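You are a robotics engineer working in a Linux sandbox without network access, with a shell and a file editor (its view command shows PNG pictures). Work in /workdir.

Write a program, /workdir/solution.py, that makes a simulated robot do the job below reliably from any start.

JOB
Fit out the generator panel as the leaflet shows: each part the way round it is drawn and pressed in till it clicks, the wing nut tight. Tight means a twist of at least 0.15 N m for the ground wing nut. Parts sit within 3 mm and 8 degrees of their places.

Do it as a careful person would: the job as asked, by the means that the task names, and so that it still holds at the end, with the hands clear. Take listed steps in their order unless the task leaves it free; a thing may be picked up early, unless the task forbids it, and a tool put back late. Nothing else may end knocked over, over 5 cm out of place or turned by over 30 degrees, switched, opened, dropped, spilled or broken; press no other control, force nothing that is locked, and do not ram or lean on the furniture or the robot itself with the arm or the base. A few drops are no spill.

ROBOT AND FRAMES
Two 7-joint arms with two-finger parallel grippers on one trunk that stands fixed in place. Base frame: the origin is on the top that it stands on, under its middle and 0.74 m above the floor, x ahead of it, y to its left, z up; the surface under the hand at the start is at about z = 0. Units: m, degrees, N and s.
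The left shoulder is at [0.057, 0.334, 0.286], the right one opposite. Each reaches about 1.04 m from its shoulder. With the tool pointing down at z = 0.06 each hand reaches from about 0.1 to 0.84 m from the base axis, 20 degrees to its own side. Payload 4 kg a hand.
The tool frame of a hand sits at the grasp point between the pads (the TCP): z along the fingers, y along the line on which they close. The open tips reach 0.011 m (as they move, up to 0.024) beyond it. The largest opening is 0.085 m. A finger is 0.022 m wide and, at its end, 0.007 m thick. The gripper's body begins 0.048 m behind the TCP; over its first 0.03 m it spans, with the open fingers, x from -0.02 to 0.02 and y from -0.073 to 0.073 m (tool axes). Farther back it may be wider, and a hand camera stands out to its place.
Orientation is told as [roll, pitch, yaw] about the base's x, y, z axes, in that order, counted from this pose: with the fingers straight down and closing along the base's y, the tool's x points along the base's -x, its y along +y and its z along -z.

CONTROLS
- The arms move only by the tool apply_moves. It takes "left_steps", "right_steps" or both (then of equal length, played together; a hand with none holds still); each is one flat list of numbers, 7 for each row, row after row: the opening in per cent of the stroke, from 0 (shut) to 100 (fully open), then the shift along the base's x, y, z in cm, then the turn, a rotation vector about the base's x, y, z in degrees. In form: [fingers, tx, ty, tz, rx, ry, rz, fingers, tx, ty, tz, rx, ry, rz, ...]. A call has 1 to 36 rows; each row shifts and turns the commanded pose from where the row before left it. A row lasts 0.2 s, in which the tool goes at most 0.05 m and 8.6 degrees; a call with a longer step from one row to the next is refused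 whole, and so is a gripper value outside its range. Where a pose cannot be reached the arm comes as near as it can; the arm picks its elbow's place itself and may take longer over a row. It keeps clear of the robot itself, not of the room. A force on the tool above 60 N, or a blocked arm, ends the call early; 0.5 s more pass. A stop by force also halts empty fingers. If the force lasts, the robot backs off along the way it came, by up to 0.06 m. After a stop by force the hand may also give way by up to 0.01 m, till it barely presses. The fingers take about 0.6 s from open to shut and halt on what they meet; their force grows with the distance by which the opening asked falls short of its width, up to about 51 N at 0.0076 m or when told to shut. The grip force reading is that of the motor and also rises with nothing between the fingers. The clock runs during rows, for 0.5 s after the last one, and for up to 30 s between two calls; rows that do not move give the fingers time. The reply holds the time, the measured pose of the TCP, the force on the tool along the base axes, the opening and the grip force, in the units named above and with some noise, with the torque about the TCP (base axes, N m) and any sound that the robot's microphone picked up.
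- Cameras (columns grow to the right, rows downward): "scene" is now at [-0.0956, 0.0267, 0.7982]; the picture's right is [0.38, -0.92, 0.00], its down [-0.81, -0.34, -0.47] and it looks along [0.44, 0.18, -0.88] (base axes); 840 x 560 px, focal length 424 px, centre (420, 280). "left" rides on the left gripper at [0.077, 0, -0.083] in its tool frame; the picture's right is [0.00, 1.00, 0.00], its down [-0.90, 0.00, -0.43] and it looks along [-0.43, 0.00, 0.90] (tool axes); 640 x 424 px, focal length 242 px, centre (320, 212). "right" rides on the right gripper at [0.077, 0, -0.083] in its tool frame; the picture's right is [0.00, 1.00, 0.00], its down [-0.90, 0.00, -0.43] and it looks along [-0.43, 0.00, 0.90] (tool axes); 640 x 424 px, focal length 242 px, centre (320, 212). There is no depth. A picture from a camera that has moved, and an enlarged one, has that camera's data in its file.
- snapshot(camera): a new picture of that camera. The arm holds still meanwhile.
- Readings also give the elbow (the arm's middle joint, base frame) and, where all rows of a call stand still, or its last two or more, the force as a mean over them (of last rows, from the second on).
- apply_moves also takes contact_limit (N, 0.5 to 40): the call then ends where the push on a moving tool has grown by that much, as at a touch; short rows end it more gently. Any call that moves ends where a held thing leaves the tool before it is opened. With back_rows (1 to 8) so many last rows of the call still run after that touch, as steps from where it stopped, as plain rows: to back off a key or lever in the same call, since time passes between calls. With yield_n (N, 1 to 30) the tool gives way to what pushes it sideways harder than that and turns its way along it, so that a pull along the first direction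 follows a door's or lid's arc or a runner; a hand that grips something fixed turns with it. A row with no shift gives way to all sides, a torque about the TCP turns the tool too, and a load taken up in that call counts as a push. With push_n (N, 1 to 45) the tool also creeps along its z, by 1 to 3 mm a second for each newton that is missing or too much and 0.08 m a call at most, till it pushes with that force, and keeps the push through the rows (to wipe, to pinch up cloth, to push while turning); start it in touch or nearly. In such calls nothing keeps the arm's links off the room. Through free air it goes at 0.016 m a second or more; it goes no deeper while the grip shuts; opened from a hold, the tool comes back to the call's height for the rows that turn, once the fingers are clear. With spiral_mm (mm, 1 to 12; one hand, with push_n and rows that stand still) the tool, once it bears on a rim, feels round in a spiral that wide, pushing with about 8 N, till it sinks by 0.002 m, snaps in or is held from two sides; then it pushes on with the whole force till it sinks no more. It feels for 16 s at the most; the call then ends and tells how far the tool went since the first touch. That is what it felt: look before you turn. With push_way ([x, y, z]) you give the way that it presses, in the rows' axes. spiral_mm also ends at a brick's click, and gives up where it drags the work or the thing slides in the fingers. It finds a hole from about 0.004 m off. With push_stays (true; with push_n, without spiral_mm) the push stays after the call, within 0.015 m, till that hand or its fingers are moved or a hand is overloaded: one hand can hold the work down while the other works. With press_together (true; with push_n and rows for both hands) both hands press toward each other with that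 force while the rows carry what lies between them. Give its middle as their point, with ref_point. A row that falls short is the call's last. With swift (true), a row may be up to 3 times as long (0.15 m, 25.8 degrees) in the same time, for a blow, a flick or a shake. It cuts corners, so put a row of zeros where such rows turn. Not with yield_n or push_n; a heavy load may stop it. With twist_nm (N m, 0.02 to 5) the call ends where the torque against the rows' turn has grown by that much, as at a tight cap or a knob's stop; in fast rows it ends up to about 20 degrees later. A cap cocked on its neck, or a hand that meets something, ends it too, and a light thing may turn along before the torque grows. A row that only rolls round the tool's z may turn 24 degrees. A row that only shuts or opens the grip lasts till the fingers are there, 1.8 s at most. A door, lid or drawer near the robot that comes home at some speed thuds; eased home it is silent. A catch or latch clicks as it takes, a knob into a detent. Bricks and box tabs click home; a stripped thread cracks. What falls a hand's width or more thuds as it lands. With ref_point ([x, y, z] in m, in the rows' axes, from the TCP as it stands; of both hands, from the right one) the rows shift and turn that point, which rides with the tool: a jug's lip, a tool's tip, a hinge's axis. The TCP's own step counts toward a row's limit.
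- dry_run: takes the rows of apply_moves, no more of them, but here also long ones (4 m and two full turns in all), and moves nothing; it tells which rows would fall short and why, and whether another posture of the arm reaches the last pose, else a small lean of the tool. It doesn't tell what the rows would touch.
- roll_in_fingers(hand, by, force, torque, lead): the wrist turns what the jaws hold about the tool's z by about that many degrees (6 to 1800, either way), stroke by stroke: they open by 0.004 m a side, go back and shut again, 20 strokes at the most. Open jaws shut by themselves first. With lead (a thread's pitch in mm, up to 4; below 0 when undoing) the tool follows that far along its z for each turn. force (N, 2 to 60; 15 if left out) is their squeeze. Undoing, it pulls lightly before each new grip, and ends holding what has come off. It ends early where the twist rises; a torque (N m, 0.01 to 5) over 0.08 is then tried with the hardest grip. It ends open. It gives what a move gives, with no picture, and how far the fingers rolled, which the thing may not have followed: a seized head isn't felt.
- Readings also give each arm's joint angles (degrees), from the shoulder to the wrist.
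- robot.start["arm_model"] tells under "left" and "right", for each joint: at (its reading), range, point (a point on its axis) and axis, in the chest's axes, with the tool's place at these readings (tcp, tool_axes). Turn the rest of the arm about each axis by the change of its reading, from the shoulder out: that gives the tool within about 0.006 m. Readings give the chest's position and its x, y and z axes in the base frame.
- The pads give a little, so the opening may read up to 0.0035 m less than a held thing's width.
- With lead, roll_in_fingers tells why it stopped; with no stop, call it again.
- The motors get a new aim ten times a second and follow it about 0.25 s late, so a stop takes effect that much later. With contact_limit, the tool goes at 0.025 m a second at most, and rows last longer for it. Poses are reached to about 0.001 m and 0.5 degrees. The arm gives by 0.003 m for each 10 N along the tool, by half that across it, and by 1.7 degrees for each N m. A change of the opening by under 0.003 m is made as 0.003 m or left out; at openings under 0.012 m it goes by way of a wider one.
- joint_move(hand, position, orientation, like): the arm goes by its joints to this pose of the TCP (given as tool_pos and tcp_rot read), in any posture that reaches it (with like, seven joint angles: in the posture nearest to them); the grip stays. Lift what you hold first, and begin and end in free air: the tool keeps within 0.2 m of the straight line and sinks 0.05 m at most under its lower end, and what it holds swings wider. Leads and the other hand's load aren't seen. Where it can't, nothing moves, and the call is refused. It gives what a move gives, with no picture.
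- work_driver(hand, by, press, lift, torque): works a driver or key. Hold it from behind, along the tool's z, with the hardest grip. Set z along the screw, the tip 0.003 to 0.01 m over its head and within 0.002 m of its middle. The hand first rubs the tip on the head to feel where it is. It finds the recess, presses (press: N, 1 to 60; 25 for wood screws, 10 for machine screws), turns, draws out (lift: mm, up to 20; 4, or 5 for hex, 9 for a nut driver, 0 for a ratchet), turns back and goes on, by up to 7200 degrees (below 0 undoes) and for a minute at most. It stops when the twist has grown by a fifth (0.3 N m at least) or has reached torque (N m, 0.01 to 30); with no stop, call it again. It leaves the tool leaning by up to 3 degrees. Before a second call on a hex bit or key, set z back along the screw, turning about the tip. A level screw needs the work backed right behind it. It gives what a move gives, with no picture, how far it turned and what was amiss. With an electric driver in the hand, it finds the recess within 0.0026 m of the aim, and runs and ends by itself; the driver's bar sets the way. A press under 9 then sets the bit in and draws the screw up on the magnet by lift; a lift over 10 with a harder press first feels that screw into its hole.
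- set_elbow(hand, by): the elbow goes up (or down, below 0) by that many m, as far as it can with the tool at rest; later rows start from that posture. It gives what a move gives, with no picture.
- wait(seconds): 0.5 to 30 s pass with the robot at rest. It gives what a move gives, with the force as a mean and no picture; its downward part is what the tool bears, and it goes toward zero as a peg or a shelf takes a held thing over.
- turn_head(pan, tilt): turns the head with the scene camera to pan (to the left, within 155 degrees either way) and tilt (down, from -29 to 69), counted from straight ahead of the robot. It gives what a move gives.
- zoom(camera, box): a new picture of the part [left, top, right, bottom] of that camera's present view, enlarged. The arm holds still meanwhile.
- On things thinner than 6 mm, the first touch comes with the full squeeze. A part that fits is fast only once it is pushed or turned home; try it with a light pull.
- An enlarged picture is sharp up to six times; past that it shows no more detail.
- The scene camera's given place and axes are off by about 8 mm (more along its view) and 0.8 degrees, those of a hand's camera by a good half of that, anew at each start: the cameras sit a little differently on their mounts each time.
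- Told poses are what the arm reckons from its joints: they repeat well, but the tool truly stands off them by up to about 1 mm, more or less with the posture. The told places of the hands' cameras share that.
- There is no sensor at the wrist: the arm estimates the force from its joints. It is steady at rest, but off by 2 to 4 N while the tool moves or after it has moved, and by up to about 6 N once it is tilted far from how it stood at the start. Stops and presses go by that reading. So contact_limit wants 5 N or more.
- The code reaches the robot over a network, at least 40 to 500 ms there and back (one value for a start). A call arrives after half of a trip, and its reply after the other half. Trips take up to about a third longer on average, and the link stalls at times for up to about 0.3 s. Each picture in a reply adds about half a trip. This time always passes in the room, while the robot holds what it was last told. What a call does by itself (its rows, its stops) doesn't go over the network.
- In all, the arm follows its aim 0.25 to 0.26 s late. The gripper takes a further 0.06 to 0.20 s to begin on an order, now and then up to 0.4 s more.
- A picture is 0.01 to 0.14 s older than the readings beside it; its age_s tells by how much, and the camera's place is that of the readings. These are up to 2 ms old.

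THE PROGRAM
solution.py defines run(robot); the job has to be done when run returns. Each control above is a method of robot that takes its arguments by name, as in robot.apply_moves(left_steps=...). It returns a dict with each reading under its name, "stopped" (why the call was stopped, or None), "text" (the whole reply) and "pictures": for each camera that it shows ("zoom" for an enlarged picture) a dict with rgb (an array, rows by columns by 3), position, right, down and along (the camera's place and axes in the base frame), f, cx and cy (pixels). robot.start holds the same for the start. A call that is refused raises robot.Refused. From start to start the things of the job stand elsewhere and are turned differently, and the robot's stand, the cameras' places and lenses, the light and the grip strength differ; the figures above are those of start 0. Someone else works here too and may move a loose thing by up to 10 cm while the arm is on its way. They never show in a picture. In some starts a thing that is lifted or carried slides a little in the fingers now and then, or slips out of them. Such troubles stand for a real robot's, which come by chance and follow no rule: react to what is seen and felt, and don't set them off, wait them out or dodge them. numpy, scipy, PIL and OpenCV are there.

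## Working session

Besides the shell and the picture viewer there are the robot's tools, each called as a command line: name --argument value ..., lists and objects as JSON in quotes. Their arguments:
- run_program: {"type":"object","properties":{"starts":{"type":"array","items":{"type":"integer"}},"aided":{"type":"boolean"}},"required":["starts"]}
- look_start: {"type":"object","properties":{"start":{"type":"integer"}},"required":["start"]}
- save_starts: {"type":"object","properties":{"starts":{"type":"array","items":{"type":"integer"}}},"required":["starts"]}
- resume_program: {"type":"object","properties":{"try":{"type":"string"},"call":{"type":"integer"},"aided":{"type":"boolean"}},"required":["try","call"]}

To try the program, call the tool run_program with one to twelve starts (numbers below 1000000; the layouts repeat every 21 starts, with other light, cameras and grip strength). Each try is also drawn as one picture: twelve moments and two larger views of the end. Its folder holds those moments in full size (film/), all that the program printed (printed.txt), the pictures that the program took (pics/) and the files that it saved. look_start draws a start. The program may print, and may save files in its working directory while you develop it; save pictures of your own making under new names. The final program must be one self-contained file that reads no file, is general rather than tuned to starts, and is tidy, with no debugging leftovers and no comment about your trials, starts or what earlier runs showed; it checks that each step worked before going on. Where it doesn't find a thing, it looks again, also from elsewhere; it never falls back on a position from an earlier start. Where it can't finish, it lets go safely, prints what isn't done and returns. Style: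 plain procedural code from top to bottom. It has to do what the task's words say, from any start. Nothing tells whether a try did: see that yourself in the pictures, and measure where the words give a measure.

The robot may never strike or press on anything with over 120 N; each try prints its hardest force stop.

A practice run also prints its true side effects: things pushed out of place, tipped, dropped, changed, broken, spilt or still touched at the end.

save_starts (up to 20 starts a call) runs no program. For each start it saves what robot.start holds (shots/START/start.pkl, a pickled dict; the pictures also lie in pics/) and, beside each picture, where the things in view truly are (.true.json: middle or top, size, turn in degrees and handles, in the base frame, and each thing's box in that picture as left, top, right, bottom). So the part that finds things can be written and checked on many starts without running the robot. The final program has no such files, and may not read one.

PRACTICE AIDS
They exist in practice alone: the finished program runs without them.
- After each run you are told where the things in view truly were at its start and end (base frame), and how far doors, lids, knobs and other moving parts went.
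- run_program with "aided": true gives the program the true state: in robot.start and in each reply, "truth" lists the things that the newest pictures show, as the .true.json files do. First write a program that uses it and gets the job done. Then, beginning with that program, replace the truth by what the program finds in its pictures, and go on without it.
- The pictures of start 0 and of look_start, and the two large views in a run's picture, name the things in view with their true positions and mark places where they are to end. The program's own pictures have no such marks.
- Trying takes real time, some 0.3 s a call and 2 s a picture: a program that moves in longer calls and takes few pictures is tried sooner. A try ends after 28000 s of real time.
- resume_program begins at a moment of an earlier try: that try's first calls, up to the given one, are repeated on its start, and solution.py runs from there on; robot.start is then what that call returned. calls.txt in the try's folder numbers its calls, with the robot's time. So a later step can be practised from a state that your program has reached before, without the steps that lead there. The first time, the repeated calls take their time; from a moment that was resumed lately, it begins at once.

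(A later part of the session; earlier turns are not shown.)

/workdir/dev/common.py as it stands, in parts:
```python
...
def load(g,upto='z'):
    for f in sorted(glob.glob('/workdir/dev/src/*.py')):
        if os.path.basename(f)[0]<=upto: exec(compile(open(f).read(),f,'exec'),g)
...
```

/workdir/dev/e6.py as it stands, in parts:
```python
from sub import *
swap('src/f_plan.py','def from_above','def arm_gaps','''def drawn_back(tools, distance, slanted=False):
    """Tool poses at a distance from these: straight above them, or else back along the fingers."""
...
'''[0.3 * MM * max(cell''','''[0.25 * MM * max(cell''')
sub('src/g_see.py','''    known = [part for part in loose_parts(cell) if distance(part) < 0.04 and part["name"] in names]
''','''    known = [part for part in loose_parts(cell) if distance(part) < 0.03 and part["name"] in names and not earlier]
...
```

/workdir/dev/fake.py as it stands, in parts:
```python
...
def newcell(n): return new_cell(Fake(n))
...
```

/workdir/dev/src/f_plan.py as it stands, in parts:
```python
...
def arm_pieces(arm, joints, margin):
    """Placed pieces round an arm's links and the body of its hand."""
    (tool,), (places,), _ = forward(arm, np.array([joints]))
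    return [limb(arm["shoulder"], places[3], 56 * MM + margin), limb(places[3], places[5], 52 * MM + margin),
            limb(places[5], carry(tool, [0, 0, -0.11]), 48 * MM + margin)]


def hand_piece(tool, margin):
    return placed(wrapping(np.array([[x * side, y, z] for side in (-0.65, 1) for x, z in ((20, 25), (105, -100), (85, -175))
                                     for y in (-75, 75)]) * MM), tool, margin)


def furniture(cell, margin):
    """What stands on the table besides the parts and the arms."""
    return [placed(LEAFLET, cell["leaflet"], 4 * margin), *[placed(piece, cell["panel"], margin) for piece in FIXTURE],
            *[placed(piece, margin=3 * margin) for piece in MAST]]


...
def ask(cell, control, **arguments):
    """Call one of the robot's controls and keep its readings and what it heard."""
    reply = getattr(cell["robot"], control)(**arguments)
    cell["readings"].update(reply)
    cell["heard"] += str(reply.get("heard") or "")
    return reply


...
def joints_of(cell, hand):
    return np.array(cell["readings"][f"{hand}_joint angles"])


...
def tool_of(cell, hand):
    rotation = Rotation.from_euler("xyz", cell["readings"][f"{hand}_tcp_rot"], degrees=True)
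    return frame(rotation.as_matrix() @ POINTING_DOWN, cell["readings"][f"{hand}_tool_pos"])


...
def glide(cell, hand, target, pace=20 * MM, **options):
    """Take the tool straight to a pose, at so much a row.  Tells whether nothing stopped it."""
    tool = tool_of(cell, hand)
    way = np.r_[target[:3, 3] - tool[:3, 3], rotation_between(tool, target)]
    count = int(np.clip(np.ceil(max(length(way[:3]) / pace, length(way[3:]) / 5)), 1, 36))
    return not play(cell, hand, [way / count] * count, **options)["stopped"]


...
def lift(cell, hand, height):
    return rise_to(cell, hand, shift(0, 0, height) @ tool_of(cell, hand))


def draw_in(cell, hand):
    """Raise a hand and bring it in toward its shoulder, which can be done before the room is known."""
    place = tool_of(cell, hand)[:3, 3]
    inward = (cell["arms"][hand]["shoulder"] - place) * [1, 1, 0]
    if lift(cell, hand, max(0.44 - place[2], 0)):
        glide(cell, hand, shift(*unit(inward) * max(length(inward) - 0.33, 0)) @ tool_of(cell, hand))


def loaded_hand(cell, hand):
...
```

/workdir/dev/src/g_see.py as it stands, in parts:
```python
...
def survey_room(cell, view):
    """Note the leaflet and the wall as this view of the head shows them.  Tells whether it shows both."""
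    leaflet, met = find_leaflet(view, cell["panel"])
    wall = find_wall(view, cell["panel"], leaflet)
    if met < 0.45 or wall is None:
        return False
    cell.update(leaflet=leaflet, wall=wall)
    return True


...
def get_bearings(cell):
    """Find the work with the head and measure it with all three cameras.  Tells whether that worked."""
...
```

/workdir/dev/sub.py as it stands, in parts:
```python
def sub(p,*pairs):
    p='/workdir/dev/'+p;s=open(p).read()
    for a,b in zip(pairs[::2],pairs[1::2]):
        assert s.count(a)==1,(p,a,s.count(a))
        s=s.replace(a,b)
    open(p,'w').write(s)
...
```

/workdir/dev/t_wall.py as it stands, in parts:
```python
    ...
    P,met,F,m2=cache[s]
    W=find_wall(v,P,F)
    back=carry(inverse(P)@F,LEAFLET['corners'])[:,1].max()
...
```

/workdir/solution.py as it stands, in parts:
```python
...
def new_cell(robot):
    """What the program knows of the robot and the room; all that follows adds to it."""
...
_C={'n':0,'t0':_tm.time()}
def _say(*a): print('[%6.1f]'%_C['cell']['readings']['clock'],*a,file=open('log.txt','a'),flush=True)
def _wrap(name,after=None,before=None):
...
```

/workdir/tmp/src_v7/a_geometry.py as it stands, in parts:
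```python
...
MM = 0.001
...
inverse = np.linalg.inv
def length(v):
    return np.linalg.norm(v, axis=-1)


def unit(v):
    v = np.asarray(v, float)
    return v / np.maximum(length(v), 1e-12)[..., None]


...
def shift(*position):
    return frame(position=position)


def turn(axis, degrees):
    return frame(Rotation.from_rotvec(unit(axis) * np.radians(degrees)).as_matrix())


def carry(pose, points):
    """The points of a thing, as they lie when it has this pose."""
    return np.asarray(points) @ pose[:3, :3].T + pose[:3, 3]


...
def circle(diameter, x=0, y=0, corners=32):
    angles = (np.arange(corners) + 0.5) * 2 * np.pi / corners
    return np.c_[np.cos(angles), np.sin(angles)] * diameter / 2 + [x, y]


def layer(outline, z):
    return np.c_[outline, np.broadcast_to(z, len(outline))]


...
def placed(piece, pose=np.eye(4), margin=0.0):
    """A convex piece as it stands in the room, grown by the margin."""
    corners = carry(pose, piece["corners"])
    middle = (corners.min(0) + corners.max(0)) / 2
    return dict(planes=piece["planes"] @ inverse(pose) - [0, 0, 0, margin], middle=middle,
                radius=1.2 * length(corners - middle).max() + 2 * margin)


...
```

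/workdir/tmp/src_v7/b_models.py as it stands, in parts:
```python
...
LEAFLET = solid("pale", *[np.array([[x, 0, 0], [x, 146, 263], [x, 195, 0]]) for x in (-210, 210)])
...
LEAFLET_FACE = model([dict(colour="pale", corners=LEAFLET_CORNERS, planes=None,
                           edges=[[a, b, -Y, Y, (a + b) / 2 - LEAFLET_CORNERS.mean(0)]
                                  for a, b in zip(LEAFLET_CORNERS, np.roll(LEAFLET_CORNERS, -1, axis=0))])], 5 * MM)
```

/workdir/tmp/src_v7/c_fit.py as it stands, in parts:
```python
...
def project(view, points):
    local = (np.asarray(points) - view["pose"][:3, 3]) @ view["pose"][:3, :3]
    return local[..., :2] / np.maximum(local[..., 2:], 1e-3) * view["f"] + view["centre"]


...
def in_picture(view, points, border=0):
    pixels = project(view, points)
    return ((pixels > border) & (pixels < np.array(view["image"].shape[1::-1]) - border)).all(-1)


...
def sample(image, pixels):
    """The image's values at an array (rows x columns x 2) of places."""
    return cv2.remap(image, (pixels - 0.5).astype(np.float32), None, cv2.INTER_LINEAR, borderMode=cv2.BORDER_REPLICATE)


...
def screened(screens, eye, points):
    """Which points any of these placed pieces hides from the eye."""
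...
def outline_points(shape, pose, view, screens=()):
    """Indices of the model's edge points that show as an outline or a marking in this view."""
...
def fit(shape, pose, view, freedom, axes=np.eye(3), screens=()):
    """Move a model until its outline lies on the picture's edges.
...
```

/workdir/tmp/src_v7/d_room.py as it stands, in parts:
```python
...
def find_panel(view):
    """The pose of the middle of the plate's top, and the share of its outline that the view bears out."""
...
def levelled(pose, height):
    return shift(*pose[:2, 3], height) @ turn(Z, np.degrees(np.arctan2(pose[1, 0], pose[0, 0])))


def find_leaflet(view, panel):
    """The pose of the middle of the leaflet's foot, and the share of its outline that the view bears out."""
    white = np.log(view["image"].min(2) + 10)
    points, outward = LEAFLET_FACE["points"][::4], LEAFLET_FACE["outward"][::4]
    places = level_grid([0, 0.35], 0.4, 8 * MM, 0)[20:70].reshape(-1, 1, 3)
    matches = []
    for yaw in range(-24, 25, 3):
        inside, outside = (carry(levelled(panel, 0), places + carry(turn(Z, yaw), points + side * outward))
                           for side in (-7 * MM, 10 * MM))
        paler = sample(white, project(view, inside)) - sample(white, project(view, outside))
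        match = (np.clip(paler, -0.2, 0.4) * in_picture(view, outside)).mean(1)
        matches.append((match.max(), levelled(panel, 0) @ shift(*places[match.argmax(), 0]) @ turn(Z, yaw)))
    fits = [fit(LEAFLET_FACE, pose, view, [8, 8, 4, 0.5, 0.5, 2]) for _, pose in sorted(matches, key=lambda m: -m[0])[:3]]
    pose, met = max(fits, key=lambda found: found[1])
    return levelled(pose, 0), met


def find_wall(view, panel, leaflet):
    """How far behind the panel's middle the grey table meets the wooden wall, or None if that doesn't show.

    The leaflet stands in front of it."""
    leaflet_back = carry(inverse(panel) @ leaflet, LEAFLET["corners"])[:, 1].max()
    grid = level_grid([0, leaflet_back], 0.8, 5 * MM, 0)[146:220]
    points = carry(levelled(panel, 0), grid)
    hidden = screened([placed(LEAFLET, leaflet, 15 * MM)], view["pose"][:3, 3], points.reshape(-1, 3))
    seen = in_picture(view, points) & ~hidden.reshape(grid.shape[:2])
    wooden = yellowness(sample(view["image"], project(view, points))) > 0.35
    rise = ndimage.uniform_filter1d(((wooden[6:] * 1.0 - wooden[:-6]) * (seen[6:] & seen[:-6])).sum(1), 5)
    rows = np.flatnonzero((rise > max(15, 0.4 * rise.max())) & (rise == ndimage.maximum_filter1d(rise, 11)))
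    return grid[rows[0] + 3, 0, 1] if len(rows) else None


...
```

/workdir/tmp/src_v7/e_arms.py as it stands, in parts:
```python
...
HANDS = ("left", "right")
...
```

View /workdir/tmp/m.png

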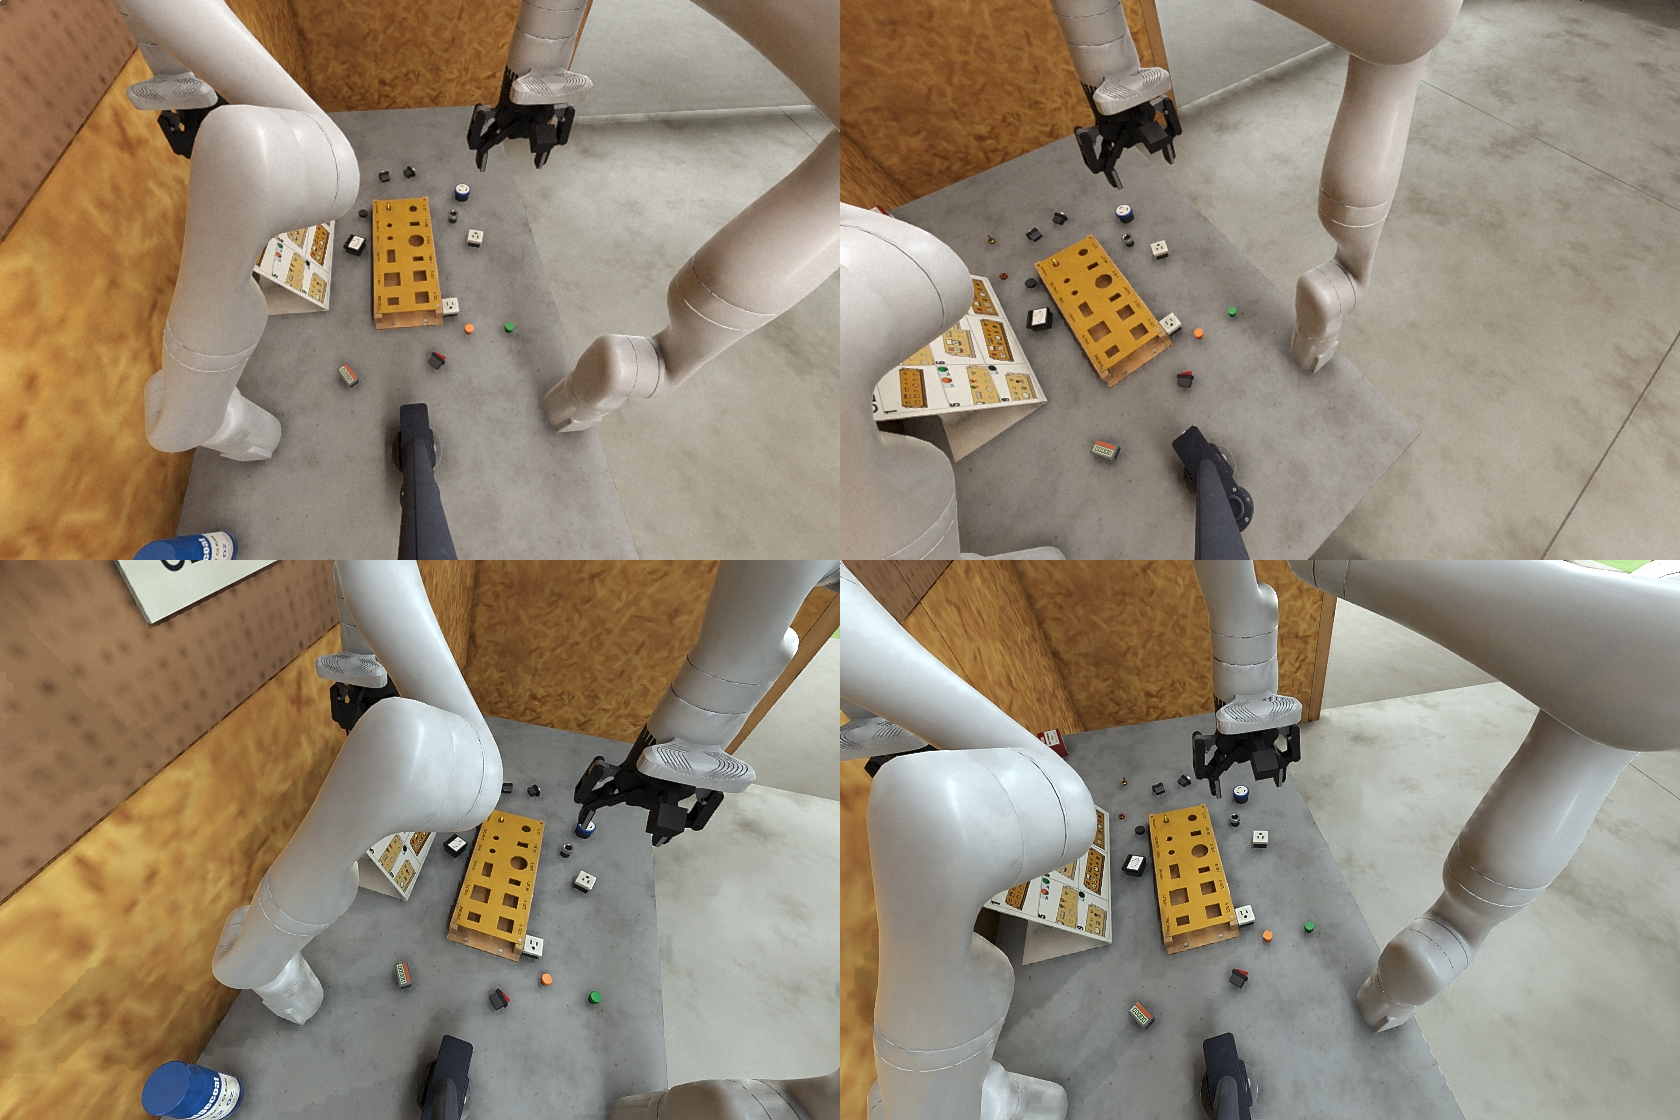

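```bash
cd /workdir/dev; cat > /tmp/e.py <<'EOF'
from sub import *
sub('src/f_plan.py','''    """Raise a hand and bring it in toward its shoulder, which can be done before the room is known."""''',
'''    """Raise a hand, bring it in toward its shoulder and stand the upper arm up.  That needs no knowledge of the room."""''',
'''    if lift(cell, hand, max(0.44 - place[2], 0)):
        glide(cell, hand, shift(*unit(inward) * max(length(inward) - 0.33, 0)) @ tool_of(cell, hand))
''','''    if lift(cell, hand, max(0.44 - place[2], 0)):
        glide(cell, hand, shift(*unit(inward) * max(length(inward) - 0.33, 0)) @ tool_of(cell, hand))
        ask(cell, "set_elbow", hand=hand, by=0.2)
''',
'''def furniture(cell, margin):''','''def limbs_of(cell, hand, margin):
    """Placed pieces round an arm and its hand as they stand."""
    return [*arm_pieces(cell["arms"][hand], joints_of(cell, hand), margin), hand_piece(tool_of(cell, hand), margin)]


def furniture(cell, margin):''')
sub('src/d_room.py','def find_leaflet(view, panel):','def find_leaflet(view, panel, screens):',
'''    white = np.log(view["image"].min(2) + 10)
''','''    white, free = np.log(view["image"].min(2) + 10), unscreened(view, screens)
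''',
'''        match = (np.clip(paler, -0.2, 0.4) * in_picture(view, outside)).mean(1)
''','''        match = (np.clip(paler, -0.2, 0.4) * in_picture(view, outside) * sample(free, project(view, inside) / 4)).mean(1)
''',
'''    fits = [fit(LEAFLET_FACE, pose, view, [8, 8, 4, 0.5, 0.5, 2]) for _, pose in sorted(matches, key=lambda m: -m[0])[:3]]
    pose, met = max(fits, key=lambda found: found[1])
    return levelled(pose, 0), met
''','''    fits = []
    for _, pose in sorted(matches, key=lambda match: -match[0])[:3]:
        pose, met = fit(LEAFLET_FACE, pose, view, [8, 8, 4, 0.5, 0.5, 2], screens=screens)
        fits.append((levelled(pose, 0), met * len(outline_points(LEAFLET_FACE, pose, view, screens)) / len(LEAFLET_FACE["points"])))
    return max(fits, key=lambda found: found[1])
''',
'def find_wall(view, panel, leaflet):','def find_wall(view, panel, leaflet, screens):',
'screened([placed(LEAFLET, leaflet, 15 * MM)], view','screened([placed(LEAFLET, leaflet, 15 * MM), *screens], view',
'''def find_leaflet(''','''def unscreened(view, screens):
    """A quarter-size map of the picture: 1 where none of these placed pieces shows, else 0."""
    rows, columns = np.indices(view["image"][::4, ::4].shape[:2])
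    slopes = (4 * np.c_[columns.ravel(), rows.ravel()] + 2 - view["centre"]) / view["f"]
    far = carry(view["pose"], 2 * layer(slopes, 1))
    return np.float32(~screened(screens, view["pose"][:3, 3], far)).reshape(rows.shape)


def find_leaflet(''')
sub('src/g_see.py','''    leaflet, met = find_leaflet(view, cell["panel"])
    wall = find_wall(view, cell["panel"], leaflet)
''','''    screens = [piece for hand in HANDS for piece in limbs_of(cell, hand, 0)]
    leaflet, met = find_leaflet(view, cell["panel"], screens)
    wall = find_wall(view, cell["panel"], leaflet, screens)
''')
EOF
PYTHONPATH=. python3 /tmp/e.py
cat > t_first.py <<'EOF'
# first look on saved starts: panel, leaflet, wall against the truth
from fake import *
P0=pickle.load(open('/workdir/tmp/panels.pkl','rb'))
starts=sorted(int(s) for s in os.listdir('/workdir/shots'))
k,n=int(sys.argv[1]),int(sys.argv[2])
for s in starts[k::n]:
    cell=newcell(s);v=cell['wide']['scene']
    screens = [piece for hand in HANDS for piece in limbs_of(cell, hand, 0)]
    P,met=find_panel(v);F,m2=find_leaflet(v,P,screens);W=find_wall(v,P,F,screens)
    T=P0[s%21];D=inverse(T)@P
    tr=[t for f in glob.glob(f'/workdir/shots/{s%21}/pics/*.true.json') for t in json.load(open(f))['things'] if 'leaflet' in t['name']][0]
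    L=shift(*tr['centre'][:2],0)@turn(Z,tr['yaw'])@shift(0,-0.0965,0);E=inverse(L)@F
    yaw=lambda T:round(np.degrees(np.arctan2(T[1,0],T[0,0])))
    print(s,s%21,'panel %.2f'%met,(D[:2,3]*1000).round(),yaw(D),'leaf %.2f'%m2,(E[:2,3]*1000).round(),yaw(E),'wall',W and round(W,3),flush=True)
EOF
export OMP_NUM_THREADS=1 OPENBLAS_NUM_THREADS=1; time (python3 t_first.py 0 2 > ../tmp/o1.txt & python3 t_first.py 1 2 > ../tmp/o2.txt; wait); cat ../tmp/o1.txt ../tmp/o2.txt | sed 's/\[ */[/g' | awk '{for(i=1;i<=NF;i++) if($i=="leaf") print $(i+1), $0}' | sort -n | cut -d' ' -f2- | head -40; cat ../tmp/o1.txt ../tmp/o2.txt | awk '{print $NF}' | sort -n | sed -n '1,3p;118,125p'
```

```text
107 2 panel 0.73 [8. -1.] 0 leaf 0.10 [-439.  -36.] 3 wall None
191 2 panel 0.55 [-5. -0.] -2 leaf 0.15 [-339.  106.] -1 wall 0.464
127 1 panel 0.72 [5. -6.] 0 leaf 0.41 [11. -1.] 0 wall 0.475
23 2 panel 0.75 [-2.  2.] 0 leaf 0.41 [6. 6.] -1 wall 0.478
233 2 panel 0.79 [7. 10.] 0 leaf 0.41 [11.  9.] 0 wall 0.463
92 8 panel 0.82 [4. -6.] 0 leaf 0.43 [6. -5.] 0 wall 0.471
149 2 panel 0.77 [-14.  -4.] 0 leaf 0.46 [-7. -2.] -1 wall 0.467
190 1 panel 0.82 [7. 10.] 0 leaf 0.46 [18. 17.] 1 wall 0.472
2 2 panel 0.81 [-14.  21.] 1 leaf 0.48 [-17.  21.] 0 wall 0.469
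35 14 panel 0.85 [6. -13.] 0 leaf 0.49 [11. -17.] 1 wall 0.438
89 5 panel 0.80 [28.  4.] 0 leaf 0.49 [23.  7.] 1 wall 0.463
151 4 panel 0.75 [5. -18.] 0 leaf 0.50 [8. -10.] 0 wall 0.465
86 2 panel 0.86 [-14.  -6.] 0 leaf 0.51 [-12.  -9.] 0 wall 0.461
72 9 panel 0.68 [-6.  8.] 0 leaf 0.53 [-31.  42.] 0 wall 0.483
14 14 panel 0.80 [3. 3.] 0 leaf 0.54 [4. 4.] 1 wall 0.458
34 13 panel 0.85 [-5.  5.] -1 leaf 0.55 [-5.  4.] 0 wall 0.456
44 2 panel 0.81 [-20.  -8.] -1 leaf 0.55 [-7. -13.] -2 wall 0.457
0 0 panel 0.79 [3. -7.] 0 leaf 0.56 [-6.  9.] 0 wall 0.483
212 2 panel 0.78 [5. 6.] 0 leaf 0.56 [7. 8.] 0 wall 0.47
67 4 panel 0.81 [-5.  3.] 0 leaf 0.56 [-2.  3.] 0 wall 0.458
170 2 panel 0.80 [0. 21.] 1 leaf 0.57 [0. 21.] 1 wall 0.463
172 4 panel 0.74 [-8. -0.] 0 leaf 0.57 [-6.  2.] -1 wall 0.472
31 10 panel 0.82 [9. -10.] 0 leaf 0.57 [9. -9.] 0 wall 0.471
46 4 panel 0.82 [-7.  8.] 0 leaf 0.57 [-1.  8.] -1 wall 0.464
52 10 panel 0.86 [16. -2.] 1 leaf 0.57 [15. -2.] 1 wall 0.449
81 18 panel 0.84 [13.  4.] 0 leaf 0.57 [14.  4.] 1 wall 0.476
1 1 panel 0.80 [5. 3.] 0 leaf 0.58 [15.  4.] 0 wall 0.466
169 1 panel 0.83 [-13. -13.] 0 leaf 0.58 [-11. -13.] 0 wall 0.47
25 4 panel 0.83 [-8. -3.] 0 leaf 0.58 [-1. -6.] -1 wall 0.457
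57 15 panel 0.76 [-11.  -1.] 0 leaf 0.58 [-24.  16.] -1 wall 0.481
143 17 panel 0.74 [-0. -10.] 0 leaf 0.59 [6. -6.] -1 wall 0.463
29 8 panel 0.86 [-7. -14.] -1 leaf 0.59 [-4. -15.] 0 wall 0.47
38 17 panel 0.85 [-27.   0.] 0 leaf 0.59 [-22.  -1.] 0 wall 0.462
62 20 panel 0.73 [1. -3.] 0 leaf 0.59 [4. 3.] -1 wall 0.48
64 1 panel 0.82 [2. 15.] 0 leaf 0.59 [5. 17.] 1 wall 0.468
85 1 panel 0.86 [-16.  -2.] 0 leaf 0.59 [-10.  -4.] 0 wall 0.463
128 2 panel 0.84 [0. -26.] -1 leaf 0.60 [10. -29.] -2 wall 0.458
130 4 panel 0.76 [-8. -1.] -1 leaf 0.60 [-5.  0.] -1 wall 0.471
8 8 panel 0.83 [-5.  9.] 0 leaf 0.60 [-6.  8.] 0 wall 0.476
66 3 panel 0.87 [4. 19.] -2 leaf 0.61 [12. 47.] -2 wall 0.49
None
None
None
0.484
0.485
0.49
real	2m14.314s
user	4m15.893s
sys	0m5.617s
```

```bash
cd /workdir/dev; cat ../tmp/o1.txt ../tmp/o2.txt | grep None; cat ../tmp/o1.txt ../tmp/o2.txt | awk '{print $NF}' | sort -n | head -8; cat ../tmp/o1.txt ../tmp/o2.txt | awk '{print $4}' | sort -n | head -5
```

```text
82 19 panel 0.78 [-0.  5.] 0 leaf 0.76 [-6.  6.] 0 wall None
17 17 panel 0.81 [-17. -17.] -1 leaf 0.66 [ -4. -18.] -2 wall None
107 2 panel 0.73 [ 8. -1.] 0 leaf 0.10 [-439.  -36.] 3 wall None
145 19 panel 0.80 [-0.  4.] 0 leaf 0.68 [-6.  4.] 0 wall None
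None
None
None
None
0.438
0.448
0.449
0.449
0.55
0.68
0.72
0.73
0.73
```

```bash
cd /workdir/dev; cat > t_w2.py <<'EOF'
from fake import *
ims=[]
for s in map(int,sys.argv[1:]):
    cell=newcell(s);v=cell['wide']['scene']
    screens = [piece for hand in HANDS for piece in limbs_of(cell, hand, 0)]
    P,met=find_panel(v);F,m2=find_leaflet(v,P,screens)
    im=v['image'].astype(np.uint8)[:,:,::-1].copy()
    free=cv2.resize(unscreened(v,screens),im.shape[1::-1],interpolation=cv2.INTER_NEAREST)
    im[free==0]=im[free==0]*[1,0.6,0.6]
    for u in project(v,carry(levelled(P,0),np.c_[np.linspace(-.8,.8,100),np.full(100,.465),np.zeros(100)])): cv2.circle(im,tuple(int(a) for a in u),1,(255,0,255),-1)
    ims.append(im);print(s,find_wall(v,P,F,screens),find_wall(v,P,F,[]))
cv2.imwrite('/workdir/tmp/m.png',np.vstack([np.hstack(ims[:2]),np.hstack(ims[2:])]))
EOF
python3 t_w2.py 82 17 145 23
```

```text
82 None 0.4847888069966453
17 None 0.453201001333126
145 None 0.5000614410540147
23 0.47843208859483594 0.47843208859483594
```

View /workdir/tmp/m.png

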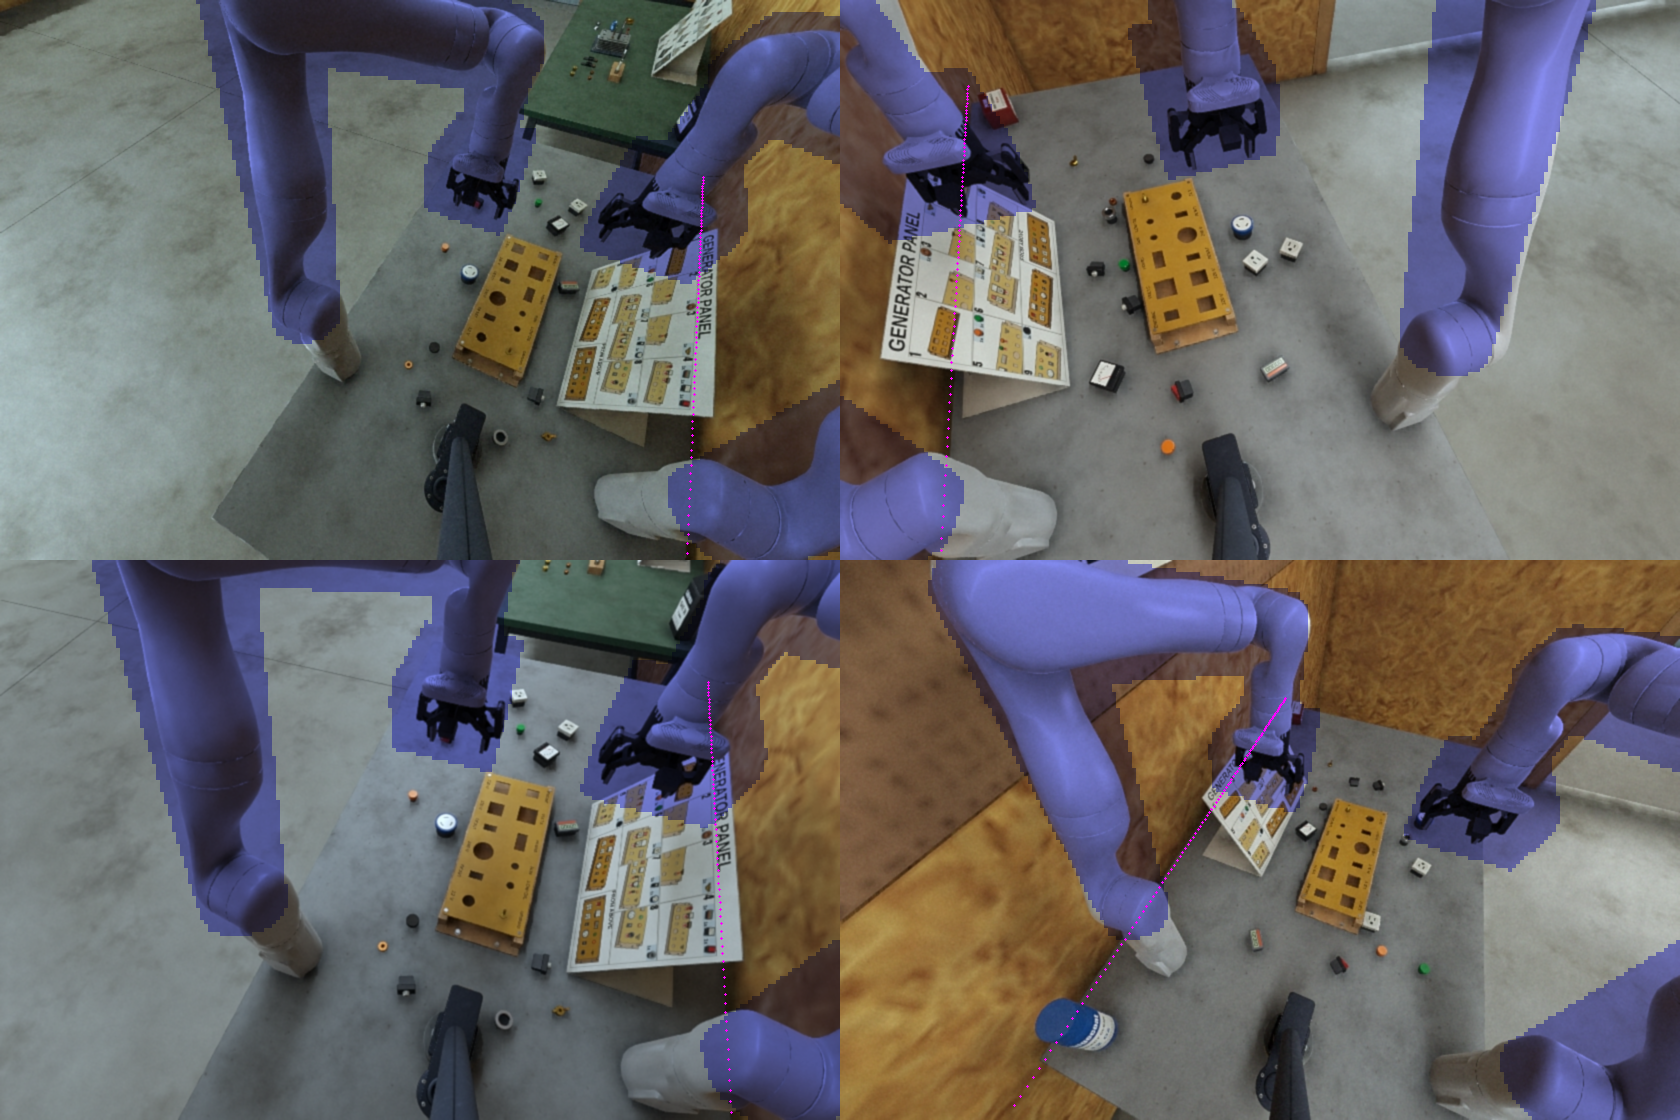

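```bash
cd /workdir/dev; cat > /tmp/e.py <<'EOF'
from sub import *
sub('src/d_room.py',
'def find_wall(view, panel, leaflet, screens):','def find_wall(view, panel, leaflet):',
'screened([placed(LEAFLET, leaflet, 15 * MM), *screens], view','screened([placed(LEAFLET, leaflet, 15 * MM)], view',
'''    """The pose of the middle of the leaflet's foot, and the share of its outline that the view bears out."""''',
'''    """The pose of the middle of the leaflet's foot, and the share of its outline that shows beside the screens."""''')
sub('src/g_see.py','''    screens = [piece for hand in HANDS for piece in limbs_of(cell, hand, 0)]
    leaflet, met = find_leaflet(view, cell["panel"], screens)
    wall = find_wall(view, cell["panel"], leaflet, screens)
    if met < 0.45 or''','''    leaflet, met = find_leaflet(view, cell["panel"], [piece for hand in HANDS for piece in limbs_of(cell, hand)])
    wall = find_wall(view, cell["panel"], leaflet)
    if met < 0.35 or''')
sub('src/f_plan.py','''def limbs_of(cell, hand, margin):''','def limbs_of(cell, hand):',
'''joints_of(cell, hand), margin), hand_piece(tool_of(cell, hand), margin)]''','''joints_of(cell, hand), 0), hand_piece(tool_of(cell, hand), 0)]''')
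sub('t_first.py','limbs_of(cell, hand, 0)','limbs_of(cell, hand)','find_wall(v,P,F,screens)','find_wall(v,P,F)')
EOF
PYTHONPATH=. python3 /tmp/e.py;  python3 build.py; cat > force.py <<'EOF'

_sw=shows_work
def shows_work(cell,view):
    _C['cell']=cell
    _C['sw']=_C.get('sw',0)+1
    r=_C['sw']>1 and _sw(cell,view)
    _say('shows_work',r,joints_of(cell,'left'),joints_of(cell,'right'),cell['readings']['left_elbow'],cell['readings']['right_elbow'])
    return r
_wrap('find_leaflet',lambda r,*a:print('leaflet %.2f'%r[1],(carry(inverse(a[1]),r[0][:3,3])[:2]*1000).round(),end='; '))
_wrap('find_wall',lambda r,*a:print('wall',r and round(r,3)))
def _run(robot):
    cell=new_cell(robot)
    print('bearings',get_bearings(cell),_C['sw'])
EOF
cat force.py >> ../solution.py
```

```text
2201 lines
```

run_program --starts '[107,191,127,145,17,92,13]' --aided true

```text
start 107: the program ran to its end; ended at 85 s after 27 calls; force stops 0; side effects: none; picture: runs/036_start107/film.png
truly, at the start (base frame, m): ground collar middle [0.745, 0.16, 0.005], turned 92.0 degrees; square outlet middle [0.539, -0.21, 0.017], turned 73.0 degrees; square outlet middle [0.322, -0.11, 0.017], turned -88.0 degrees; reset breaker middle [0.829, 0.041, 0.011], turned -164.0 degrees; reset breaker middle [0.843, -0.044, 0.011], turned 120.0 degrees; round outlet middle [0.724, -0.201, 0.019], turned -86.0 degrees; accessory port middle [0.628, -0.159, 0.017], turned 68.0 degrees; engine switch middle [0.19, -0.063, 0.014], turned 135.0 degrees; volt meter middle [0.542, 0.131, 0.018], turned 154.0 degrees; hour meter middle [0.169, 0.141, 0.016], turned 35.0 degrees; green pilot light middle [0.257, -0.248, 0.013], turned -81.0 degrees; orange pilot light middle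 [0.261, -0.149, 0.013], turned 96.0 degrees; dust cap middle [0.669, 0.11, 0.009], turned -24.0 degrees; ground wing nut middle [0.892, 0.145, 0.009], turned -8.0 degrees; generator panel leaflet middle [0.559, 0.294, 0.133], turned 0.0 degrees
truly, at the end (base frame, m): ground collar middle [0.745, 0.16, 0.005], turned 92.0 degrees; square outlet middle [0.539, -0.21, 0.017], turned 73.0 degrees; square outlet middle [0.322, -0.11, 0.017], turned -88.0 degrees; reset breaker middle [0.829, 0.041, 0.011], turned -164.0 degrees; reset breaker middle [0.843, -0.044, 0.011], turned 120.0 degrees; round outlet middle [0.724, -0.201, 0.019], turned -86.0 degrees; accessory port middle [0.628, -0.159, 0.017], turned 68.0 degrees; engine switch middle [0.19, -0.063, 0.014], turned 135.0 degrees; volt meter middle [0.542, 0.131, 0.018], turned 154.0 degrees; hour meter middle [0.169, 0.141, 0.016], turned 35.0 degrees; green pilot light middle [0.257, -0.248, 0.013], turned -81.0 degrees; orange pilot light middle [0.261, -0.149, 0.013], turned 96.0 degrees; dust cap middle [0.669, 0.11, 0.009], turned -24.0 degrees; ground wing nut middle [0.892, 0.145, 0.009], turned -8.0 degrees; generator panel leaflet middle [0.559, 0.294, 0.133], turned 0.0 degrees
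leaflet 0.75 [ 65. 201.]; wall 0.458
leaflet 0.79 [ 58. 202.]; wall 0.465
bearings True 2

start 191: the program ran to its end; ended at 80 s after 26 calls; force stops 0; side effects: none; picture: runs/036_start191/film.png
truly, at the start (base frame, m): ground collar middle [0.745, 0.16, 0.005], turned 92.0 degrees; square outlet middle [0.539, -0.21, 0.017], turned 73.0 degrees; square outlet middle [0.322, -0.11, 0.017], turned -88.0 degrees; reset breaker middle [0.829, 0.041, 0.011], turned -164.0 degrees; reset breaker middle [0.843, -0.044, 0.011], turned 120.0 degrees; round outlet middle [0.724, -0.201, 0.019], turned -86.0 degrees; accessory port middle [0.628, -0.159, 0.017], turned 68.0 degrees; engine switch middle [0.19, -0.063, 0.014], turned 135.0 degrees; volt meter middle [0.542, 0.131, 0.018], turned 154.0 degrees; hour meter middle [0.169, 0.141, 0.016], turned 35.0 degrees; green pilot light middle [0.257, -0.248, 0.013], turned -81.0 degrees; orange pilot light middle [0.261, -0.149, 0.013], turned 96.0 degrees; dust cap middle [0.669, 0.11, 0.009], turned -24.0 degrees; ground wing nut middle [0.892, 0.145, 0.009], turned -8.0 degrees; generator panel leaflet middle [0.559, 0.294, 0.133], turned 0.0 degrees
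truly, at the end (base frame, m): ground collar middle [0.745, 0.16, 0.005], turned 92.0 degrees; square outlet middle [0.539, -0.21, 0.017], turned 73.0 degrees; square outlet middle [0.322, -0.11, 0.017], turned -88.0 degrees; reset breaker middle [0.829, 0.041, 0.011], turned -164.0 degrees; reset breaker middle [0.843, -0.044, 0.011], turned 120.0 degrees; round outlet middle [0.724, -0.201, 0.019], turned -86.0 degrees; accessory port middle [0.628, -0.159, 0.017], turned 68.0 degrees; engine switch middle [0.19, -0.063, 0.014], turned 135.0 degrees; volt meter middle [0.542, 0.131, 0.018], turned 154.0 degrees; hour meter middle [0.169, 0.141, 0.016], turned 35.0 degrees; green pilot light middle [0.257, -0.248, 0.013], turned -81.0 degrees; orange pilot light middle [0.261, -0.149, 0.013], turned 96.0 degrees; dust cap middle [0.669, 0.11, 0.009], turned -24.0 degrees; ground wing nut middle [0.892, 0.145, 0.009], turned -8.0 degrees; generator panel leaflet middle [0.559, 0.294, 0.133], turned 0.0 degrees
leaflet 0.68 [ 64. 204.]; wall 0.473
leaflet 0.78 [ 58. 202.]; wall 0.464
bearings True 2

start 127: the program ran to its end; ended at 86 s after 26 calls; force stops 0; side effects: none; picture: runs/036_start127/film.png
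truly, at the start (base frame, m): ground collar middle [0.707, -0.121, 0.005], turned -4.0 degrees; square outlet middle [0.246, 0.101, 0.017], turned -41.0 degrees; square outlet middle [0.269, -0.173, 0.017], turned -119.0 degrees; reset breaker middle [0.533, -0.171, 0.011], turned -116.0 degrees; reset breaker middle [0.717, -0.251, 0.011], turned 129.0 degrees; round outlet middle [0.837, 0.112, 0.019], turned 118.0 degrees; accessory port middle [0.928, 0.002, 0.017], turned 6.0 degrees; engine switch middle [0.427, 0.15, 0.014], turned -64.0 degrees; volt meter middle [0.05, -0.142, 0.018], turned 58.0 degrees; hour meter middle [0.192, -0.032, 0.016], turned 79.0 degrees; green pilot light middle [0.236, 0.181, 0.013], turned -20.0 degrees; orange pilot light middle [0.357, 0.106, 0.013], turned 132.0 degrees; dust cap middle [0.698, 0.145, 0.009], turned 173.0 degrees; ground wing nut middle [0.599, 0.123, 0.009], turned 107.0 degrees; generator panel leaflet middle [0.537, 0.301, 0.133], turned 0.0 degrees
truly, at the end (base frame, m): ground collar middle [0.707, -0.121, 0.005], turned -4.0 degrees; square outlet middle [0.246, 0.101, 0.017], turned -41.0 degrees; square outlet middle [0.269, -0.173, 0.017], turned -119.0 degrees; reset breaker middle [0.533, -0.171, 0.011], turned -116.0 degrees; reset breaker middle [0.717, -0.251, 0.011], turned 129.0 degrees; round outlet middle [0.837, 0.112, 0.019], turned 118.0 degrees; accessory port middle [0.928, 0.002, 0.017], turned 6.0 degrees; engine switch middle [0.427, 0.15, 0.014], turned -64.0 degrees; volt meter middle [0.05, -0.142, 0.018], turned 58.0 degrees; hour meter middle [0.192, -0.032, 0.016], turned 79.0 degrees; green pilot light middle [0.236, 0.181, 0.013], turned -20.0 degrees; orange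 pilot light middle [0.357, 0.106, 0.013], turned 132.0 degrees; dust cap middle [0.698, 0.145, 0.009], turned 173.0 degrees; ground wing nut middle [0.599, 0.123, 0.009], turned 107.0 degrees; generator panel leaflet middle [0.537, 0.301, 0.133], turned 0.0 degrees
leaflet 0.59 [ 47. 213.]; wall 0.477
leaflet 0.80 [ 35. 210.]; wall 0.465
bearings True 2

start 145: the program ran to its end; ended at 76 s after 27 calls; force stops 0; side effects: none; picture: runs/036_start145/film.png
truly, at the start (base frame, m): ground collar middle [0.12, 0.176, 0.005], turned 7.0 degrees; square outlet middle [0.821, -0.081, 0.017], turned 155.0 degrees; square outlet middle [0.907, 0.07, 0.017], turned -62.0 degrees; reset breaker middle [0.185, -0.124, 0.011], turned 90.0 degrees; reset breaker middle [0.063, 0.107, 0.011], turned 20.0 degrees; round outlet middle [0.423, 0.139, 0.019], turned -70.0 degrees; accessory port middle [0.061, -0.075, 0.017], turned -157.0 degrees; engine switch middle [0.705, 0.219, 0.014], turned -15.0 degrees; volt meter middle [0.713, -0.041, 0.018], turned 147.0 degrees; hour meter middle [0.505, -0.123, 0.016], turned 116.0 degrees; green pilot light middle [0.79, 0.039, 0.013], turned 42.0 degrees; orange pilot light middle [0.484, 0.239, 0.013], turned -53.0 degrees; dust cap middle [0.187, 0.137, 0.009], turned -100.0 degrees; ground wing nut middle [0.113, -0.171, 0.009], turned -64.0 degrees; generator panel leaflet middle [0.394, -0.27, 0.133], turned 180.0 degrees
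truly, at the end (base frame, m): ground collar middle [0.12, 0.176, 0.005], turned 7.0 degrees; square outlet middle [0.821, -0.081, 0.017], turned 155.0 degrees; square outlet middle [0.907, 0.07, 0.017], turned -62.0 degrees; reset breaker middle [0.185, -0.124, 0.011], turned 90.0 degrees; reset breaker middle [0.063, 0.107, 0.011], turned 20.0 degrees; round outlet middle [0.423, 0.139, 0.019], turned -70.0 degrees; accessory port middle [0.061, -0.075, 0.017], turned -157.0 degrees; engine switch middle [0.705, 0.219, 0.014], turned -15.0 degrees; volt meter middle [0.713, -0.041, 0.018], turned 147.0 degrees; hour meter middle [0.505, -0.123, 0.016], turned 116.0 degrees; green pilot light middle [0.79, 0.039, 0.013], turned 42.0 degrees; orange pilot light middle [0.484, 0.239, 0.013], turned -53.0 degrees; dust cap middle [0.187, 0.137, 0.009], turned -100.0 degrees; ground wing nut middle [0.113, -0.171, 0.009], turned -64.0 degrees; generator panel leaflet middle [0.394, -0.27, 0.133], turned 180.0 degrees
leaflet 0.83 [ -0. 179.]; wall 0.47
leaflet 0.98 [  6. 178.]; wall 0.464
bearings True 2

start 17: the program ran to its end; ended at 76 s after 26 calls; force stops 0; side effects: none; picture: runs/036_start17/film.png
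truly, at the start (base frame, m): ground collar middle [0.711, 0.11, 0.005], turned 52.0 degrees; square outlet middle [0.424, -0.167, 0.017], turned 123.0 degrees; square outlet middle [0.434, -0.254, 0.017], turned -131.0 degrees; reset breaker middle [0.407, 0.11, 0.011], turned -72.0 degrees; reset breaker middle [0.518, 0.169, 0.011], turned -19.0 degrees; round outlet middle [0.527, -0.168, 0.019], turned 141.0 degrees; accessory port middle [0.655, 0.119, 0.017], turned -118.0 degrees; engine switch middle [0.194, 0.045, 0.014], turned -84.0 degrees; volt meter middle [0.259, 0.171, 0.018], turned -33.0 degrees; hour meter middle [0.181, -0.132, 0.016], turned -75.0 degrees; green pilot light middle [0.506, 0.107, 0.013], turned -61.0 degrees; orange pilot light middle [0.103, 0.088, 0.013], turned -40.0 degrees; dust cap middle [0.826, 0.0, 0.009], turned 115.0 degrees; ground wing nut middle [0.877, 0.19, 0.009], turned 150.0 degrees; generator panel leaflet middle [0.478, 0.345, 0.133], turned 1.0 degrees
truly, at the end (base frame, m): ground collar middle [0.711, 0.11, 0.005], turned 52.0 degrees; square outlet middle [0.424, -0.167, 0.017], turned 123.0 degrees; square outlet middle [0.434, -0.254, 0.017], turned -131.0 degrees; reset breaker middle [0.407, 0.11, 0.011], turned -72.0 degrees; reset breaker middle [0.518, 0.169, 0.011], turned -19.0 degrees; round outlet middle [0.527, -0.168, 0.019], turned 141.0 degrees; accessory port middle [0.655, 0.119, 0.017], turned -118.0 degrees; engine switch middle [0.194, 0.045, 0.014], turned -84.0 degrees; volt meter middle [0.259, 0.171, 0.018], turned -33.0 degrees; hour meter middle [0.181, -0.132, 0.016], turned -75.0 degrees; green pilot light middle [0.506, 0.107, 0.013], turned -61.0 degrees; orange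 pilot light middle [0.103, 0.088, 0.013], turned -40.0 degrees; dust cap middle [0.826, 0.0, 0.009], turned 115.0 degrees; ground wing nut middle [0.877, 0.19, 0.009], turned 150.0 degrees; generator panel leaflet middle [0.478, 0.345, 0.133], turned 1.0 degrees
leaflet 0.81 [-13. 252.]; wall 0.454
leaflet 0.89 [-21. 253.]; wall 0.465
bearings True 2

start 92: the program ran to its end; ended at 80 s after 27 calls; force stops 0; side effects: none; picture: runs/036_start92/film.png
truly, at the start (base frame, m): ground collar middle [0.415, -0.053, 0.005], turned 110.0 degrees; square outlet middle [0.119, 0.251, 0.017], turned 17.0 degrees; square outlet middle [0.444, 0.205, 0.017], turned 65.0 degrees; reset breaker middle [0.12, 0.088, 0.011], turned 170.0 degrees; reset breaker middle [0.02, 0.145, 0.011], turned 56.0 degrees; round outlet middle [0.539, -0.161, 0.019], turned -9.0 degrees; accessory port middle [0.24, -0.3, 0.017], turned -22.0 degrees; engine switch middle [0.251, 0.472, 0.014], turned -116.0 degrees; volt meter middle [0.435, 0.625, 0.018], turned 113.0 degrees; hour meter middle [0.305, 0.615, 0.016], turned -66.0 degrees; dust cap middle [0.456, -0.093, 0.009], turned 2.0 degrees; ground wing nut middle [0.429, 0.135, 0.009], turned -169.0 degrees; generator panel leaflet middle [0.608, 0.247, 0.133], turned -97.0 degrees
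truly, at the end (base frame, m): ground collar middle [0.415, -0.053, 0.005], turned 110.0 degrees; square outlet middle [0.119, 0.251, 0.017], turned 17.0 degrees; square outlet middle [0.444, 0.205, 0.017], turned 65.0 degrees; reset breaker middle [0.12, 0.088, 0.011], turned 170.0 degrees; reset breaker middle [0.02, 0.145, 0.011], turned 56.0 degrees; round outlet middle [0.539, -0.161, 0.019], turned -9.0 degrees; accessory port middle [0.24, -0.3, 0.017], turned -22.0 degrees; engine switch middle [0.251, 0.472, 0.014], turned -116.0 degrees; volt meter middle [0.435, 0.625, 0.018], turned 113.0 degrees; hour meter middle [0.305, 0.615, 0.016], turned -66.0 degrees; green pilot light middle [0.172, 0.538, 0.013], turned 26.0 degrees; orange pilot light middle [0.195, 0.442, 0.013], turned -109.0 degrees; dust cap middle [0.456, -0.093, 0.009], turned 2.0 degrees; ground wing nut middle [0.429, 0.135, 0.009], turned -169.0 degrees
leaflet 0.74 [-57. 217.]; wall 0.471
leaflet 0.75 [-56. 216.]; wall 0.47
bearings True 2

start 13: the program ran to its end; ended at 83 s after 27 calls; force stops 0; side effects: none; picture: runs/036_start13/film.png
truly, at the start (base frame, m): ground collar middle [0.18, -0.234, 0.005], turned -88.0 degrees; square outlet middle [0.095, 0.22, 0.017], turned -165.0 degrees; reset breaker middle [0.433, -0.044, 0.011], turned -168.0 degrees; reset breaker middle [0.437, 0.063, 0.011], turned -99.0 degrees; round outlet middle [0.152, 0.103, 0.019], turned 133.0 degrees; accessory port middle [0.097, -0.001, 0.017], turned -59.0 degrees; engine switch middle [0.38, 0.632, 0.014], turned -109.0 degrees; volt meter middle [0.338, 0.493, 0.018], turned -9.0 degrees; hour meter middle [0.485, 0.543, 0.016], turned 155.0 degrees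; green pilot light middle [0.332, 0.565, 0.013], turned -65.0 degrees; orange pilot light middle [0.319, 0.622, 0.013], turned 164.0 degrees; dust cap middle [0.163, -0.046, 0.009], turned 89.0 degrees; ground wing nut middle [0.284, -0.225, 0.009], turned 43.0 degrees; generator panel leaflet middle [0.635, 0.247, 0.133], turned -94.0 degrees
truly, at the end (base frame, m): ground collar middle [0.18, -0.234, 0.005], turned -88.0 degrees; square outlet middle [0.159, 0.551, 0.017], turned 55.0 degrees; square outlet middle [0.095, 0.22, 0.017], turned -165.0 degrees; reset breaker middle [0.433, -0.044, 0.011], turned -168.0 degrees; reset breaker middle [0.437, 0.063, 0.011], turned -99.0 degrees; round outlet middle [0.152, 0.103, 0.019], turned 133.0 degrees; accessory port middle [0.097, -0.001, 0.017], turned -59.0 degrees; engine switch middle [0.38, 0.632, 0.014], turned -109.0 degrees; volt meter middle [0.338, 0.493, 0.018], turned -9.0 degrees; hour meter middle [0.485, 0.543, 0.016], turned 155.0 degrees; green pilot light middle [0.332, 0.565, 0.013], turned -65.0 degrees; orange pilot light middle [0.319, 0.622, 0.013], turned 164.0 degrees; dust cap middle [0.163, -0.046, 0.009], turned 89.0 degrees; ground wing nut middle [0.284, -0.225, 0.009], turned 43.0 degrees
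leaflet 0.86 [-52. 243.]; wall 0.462
leaflet 0.98 [-52. 243.]; wall 0.466
bearings True 2
```

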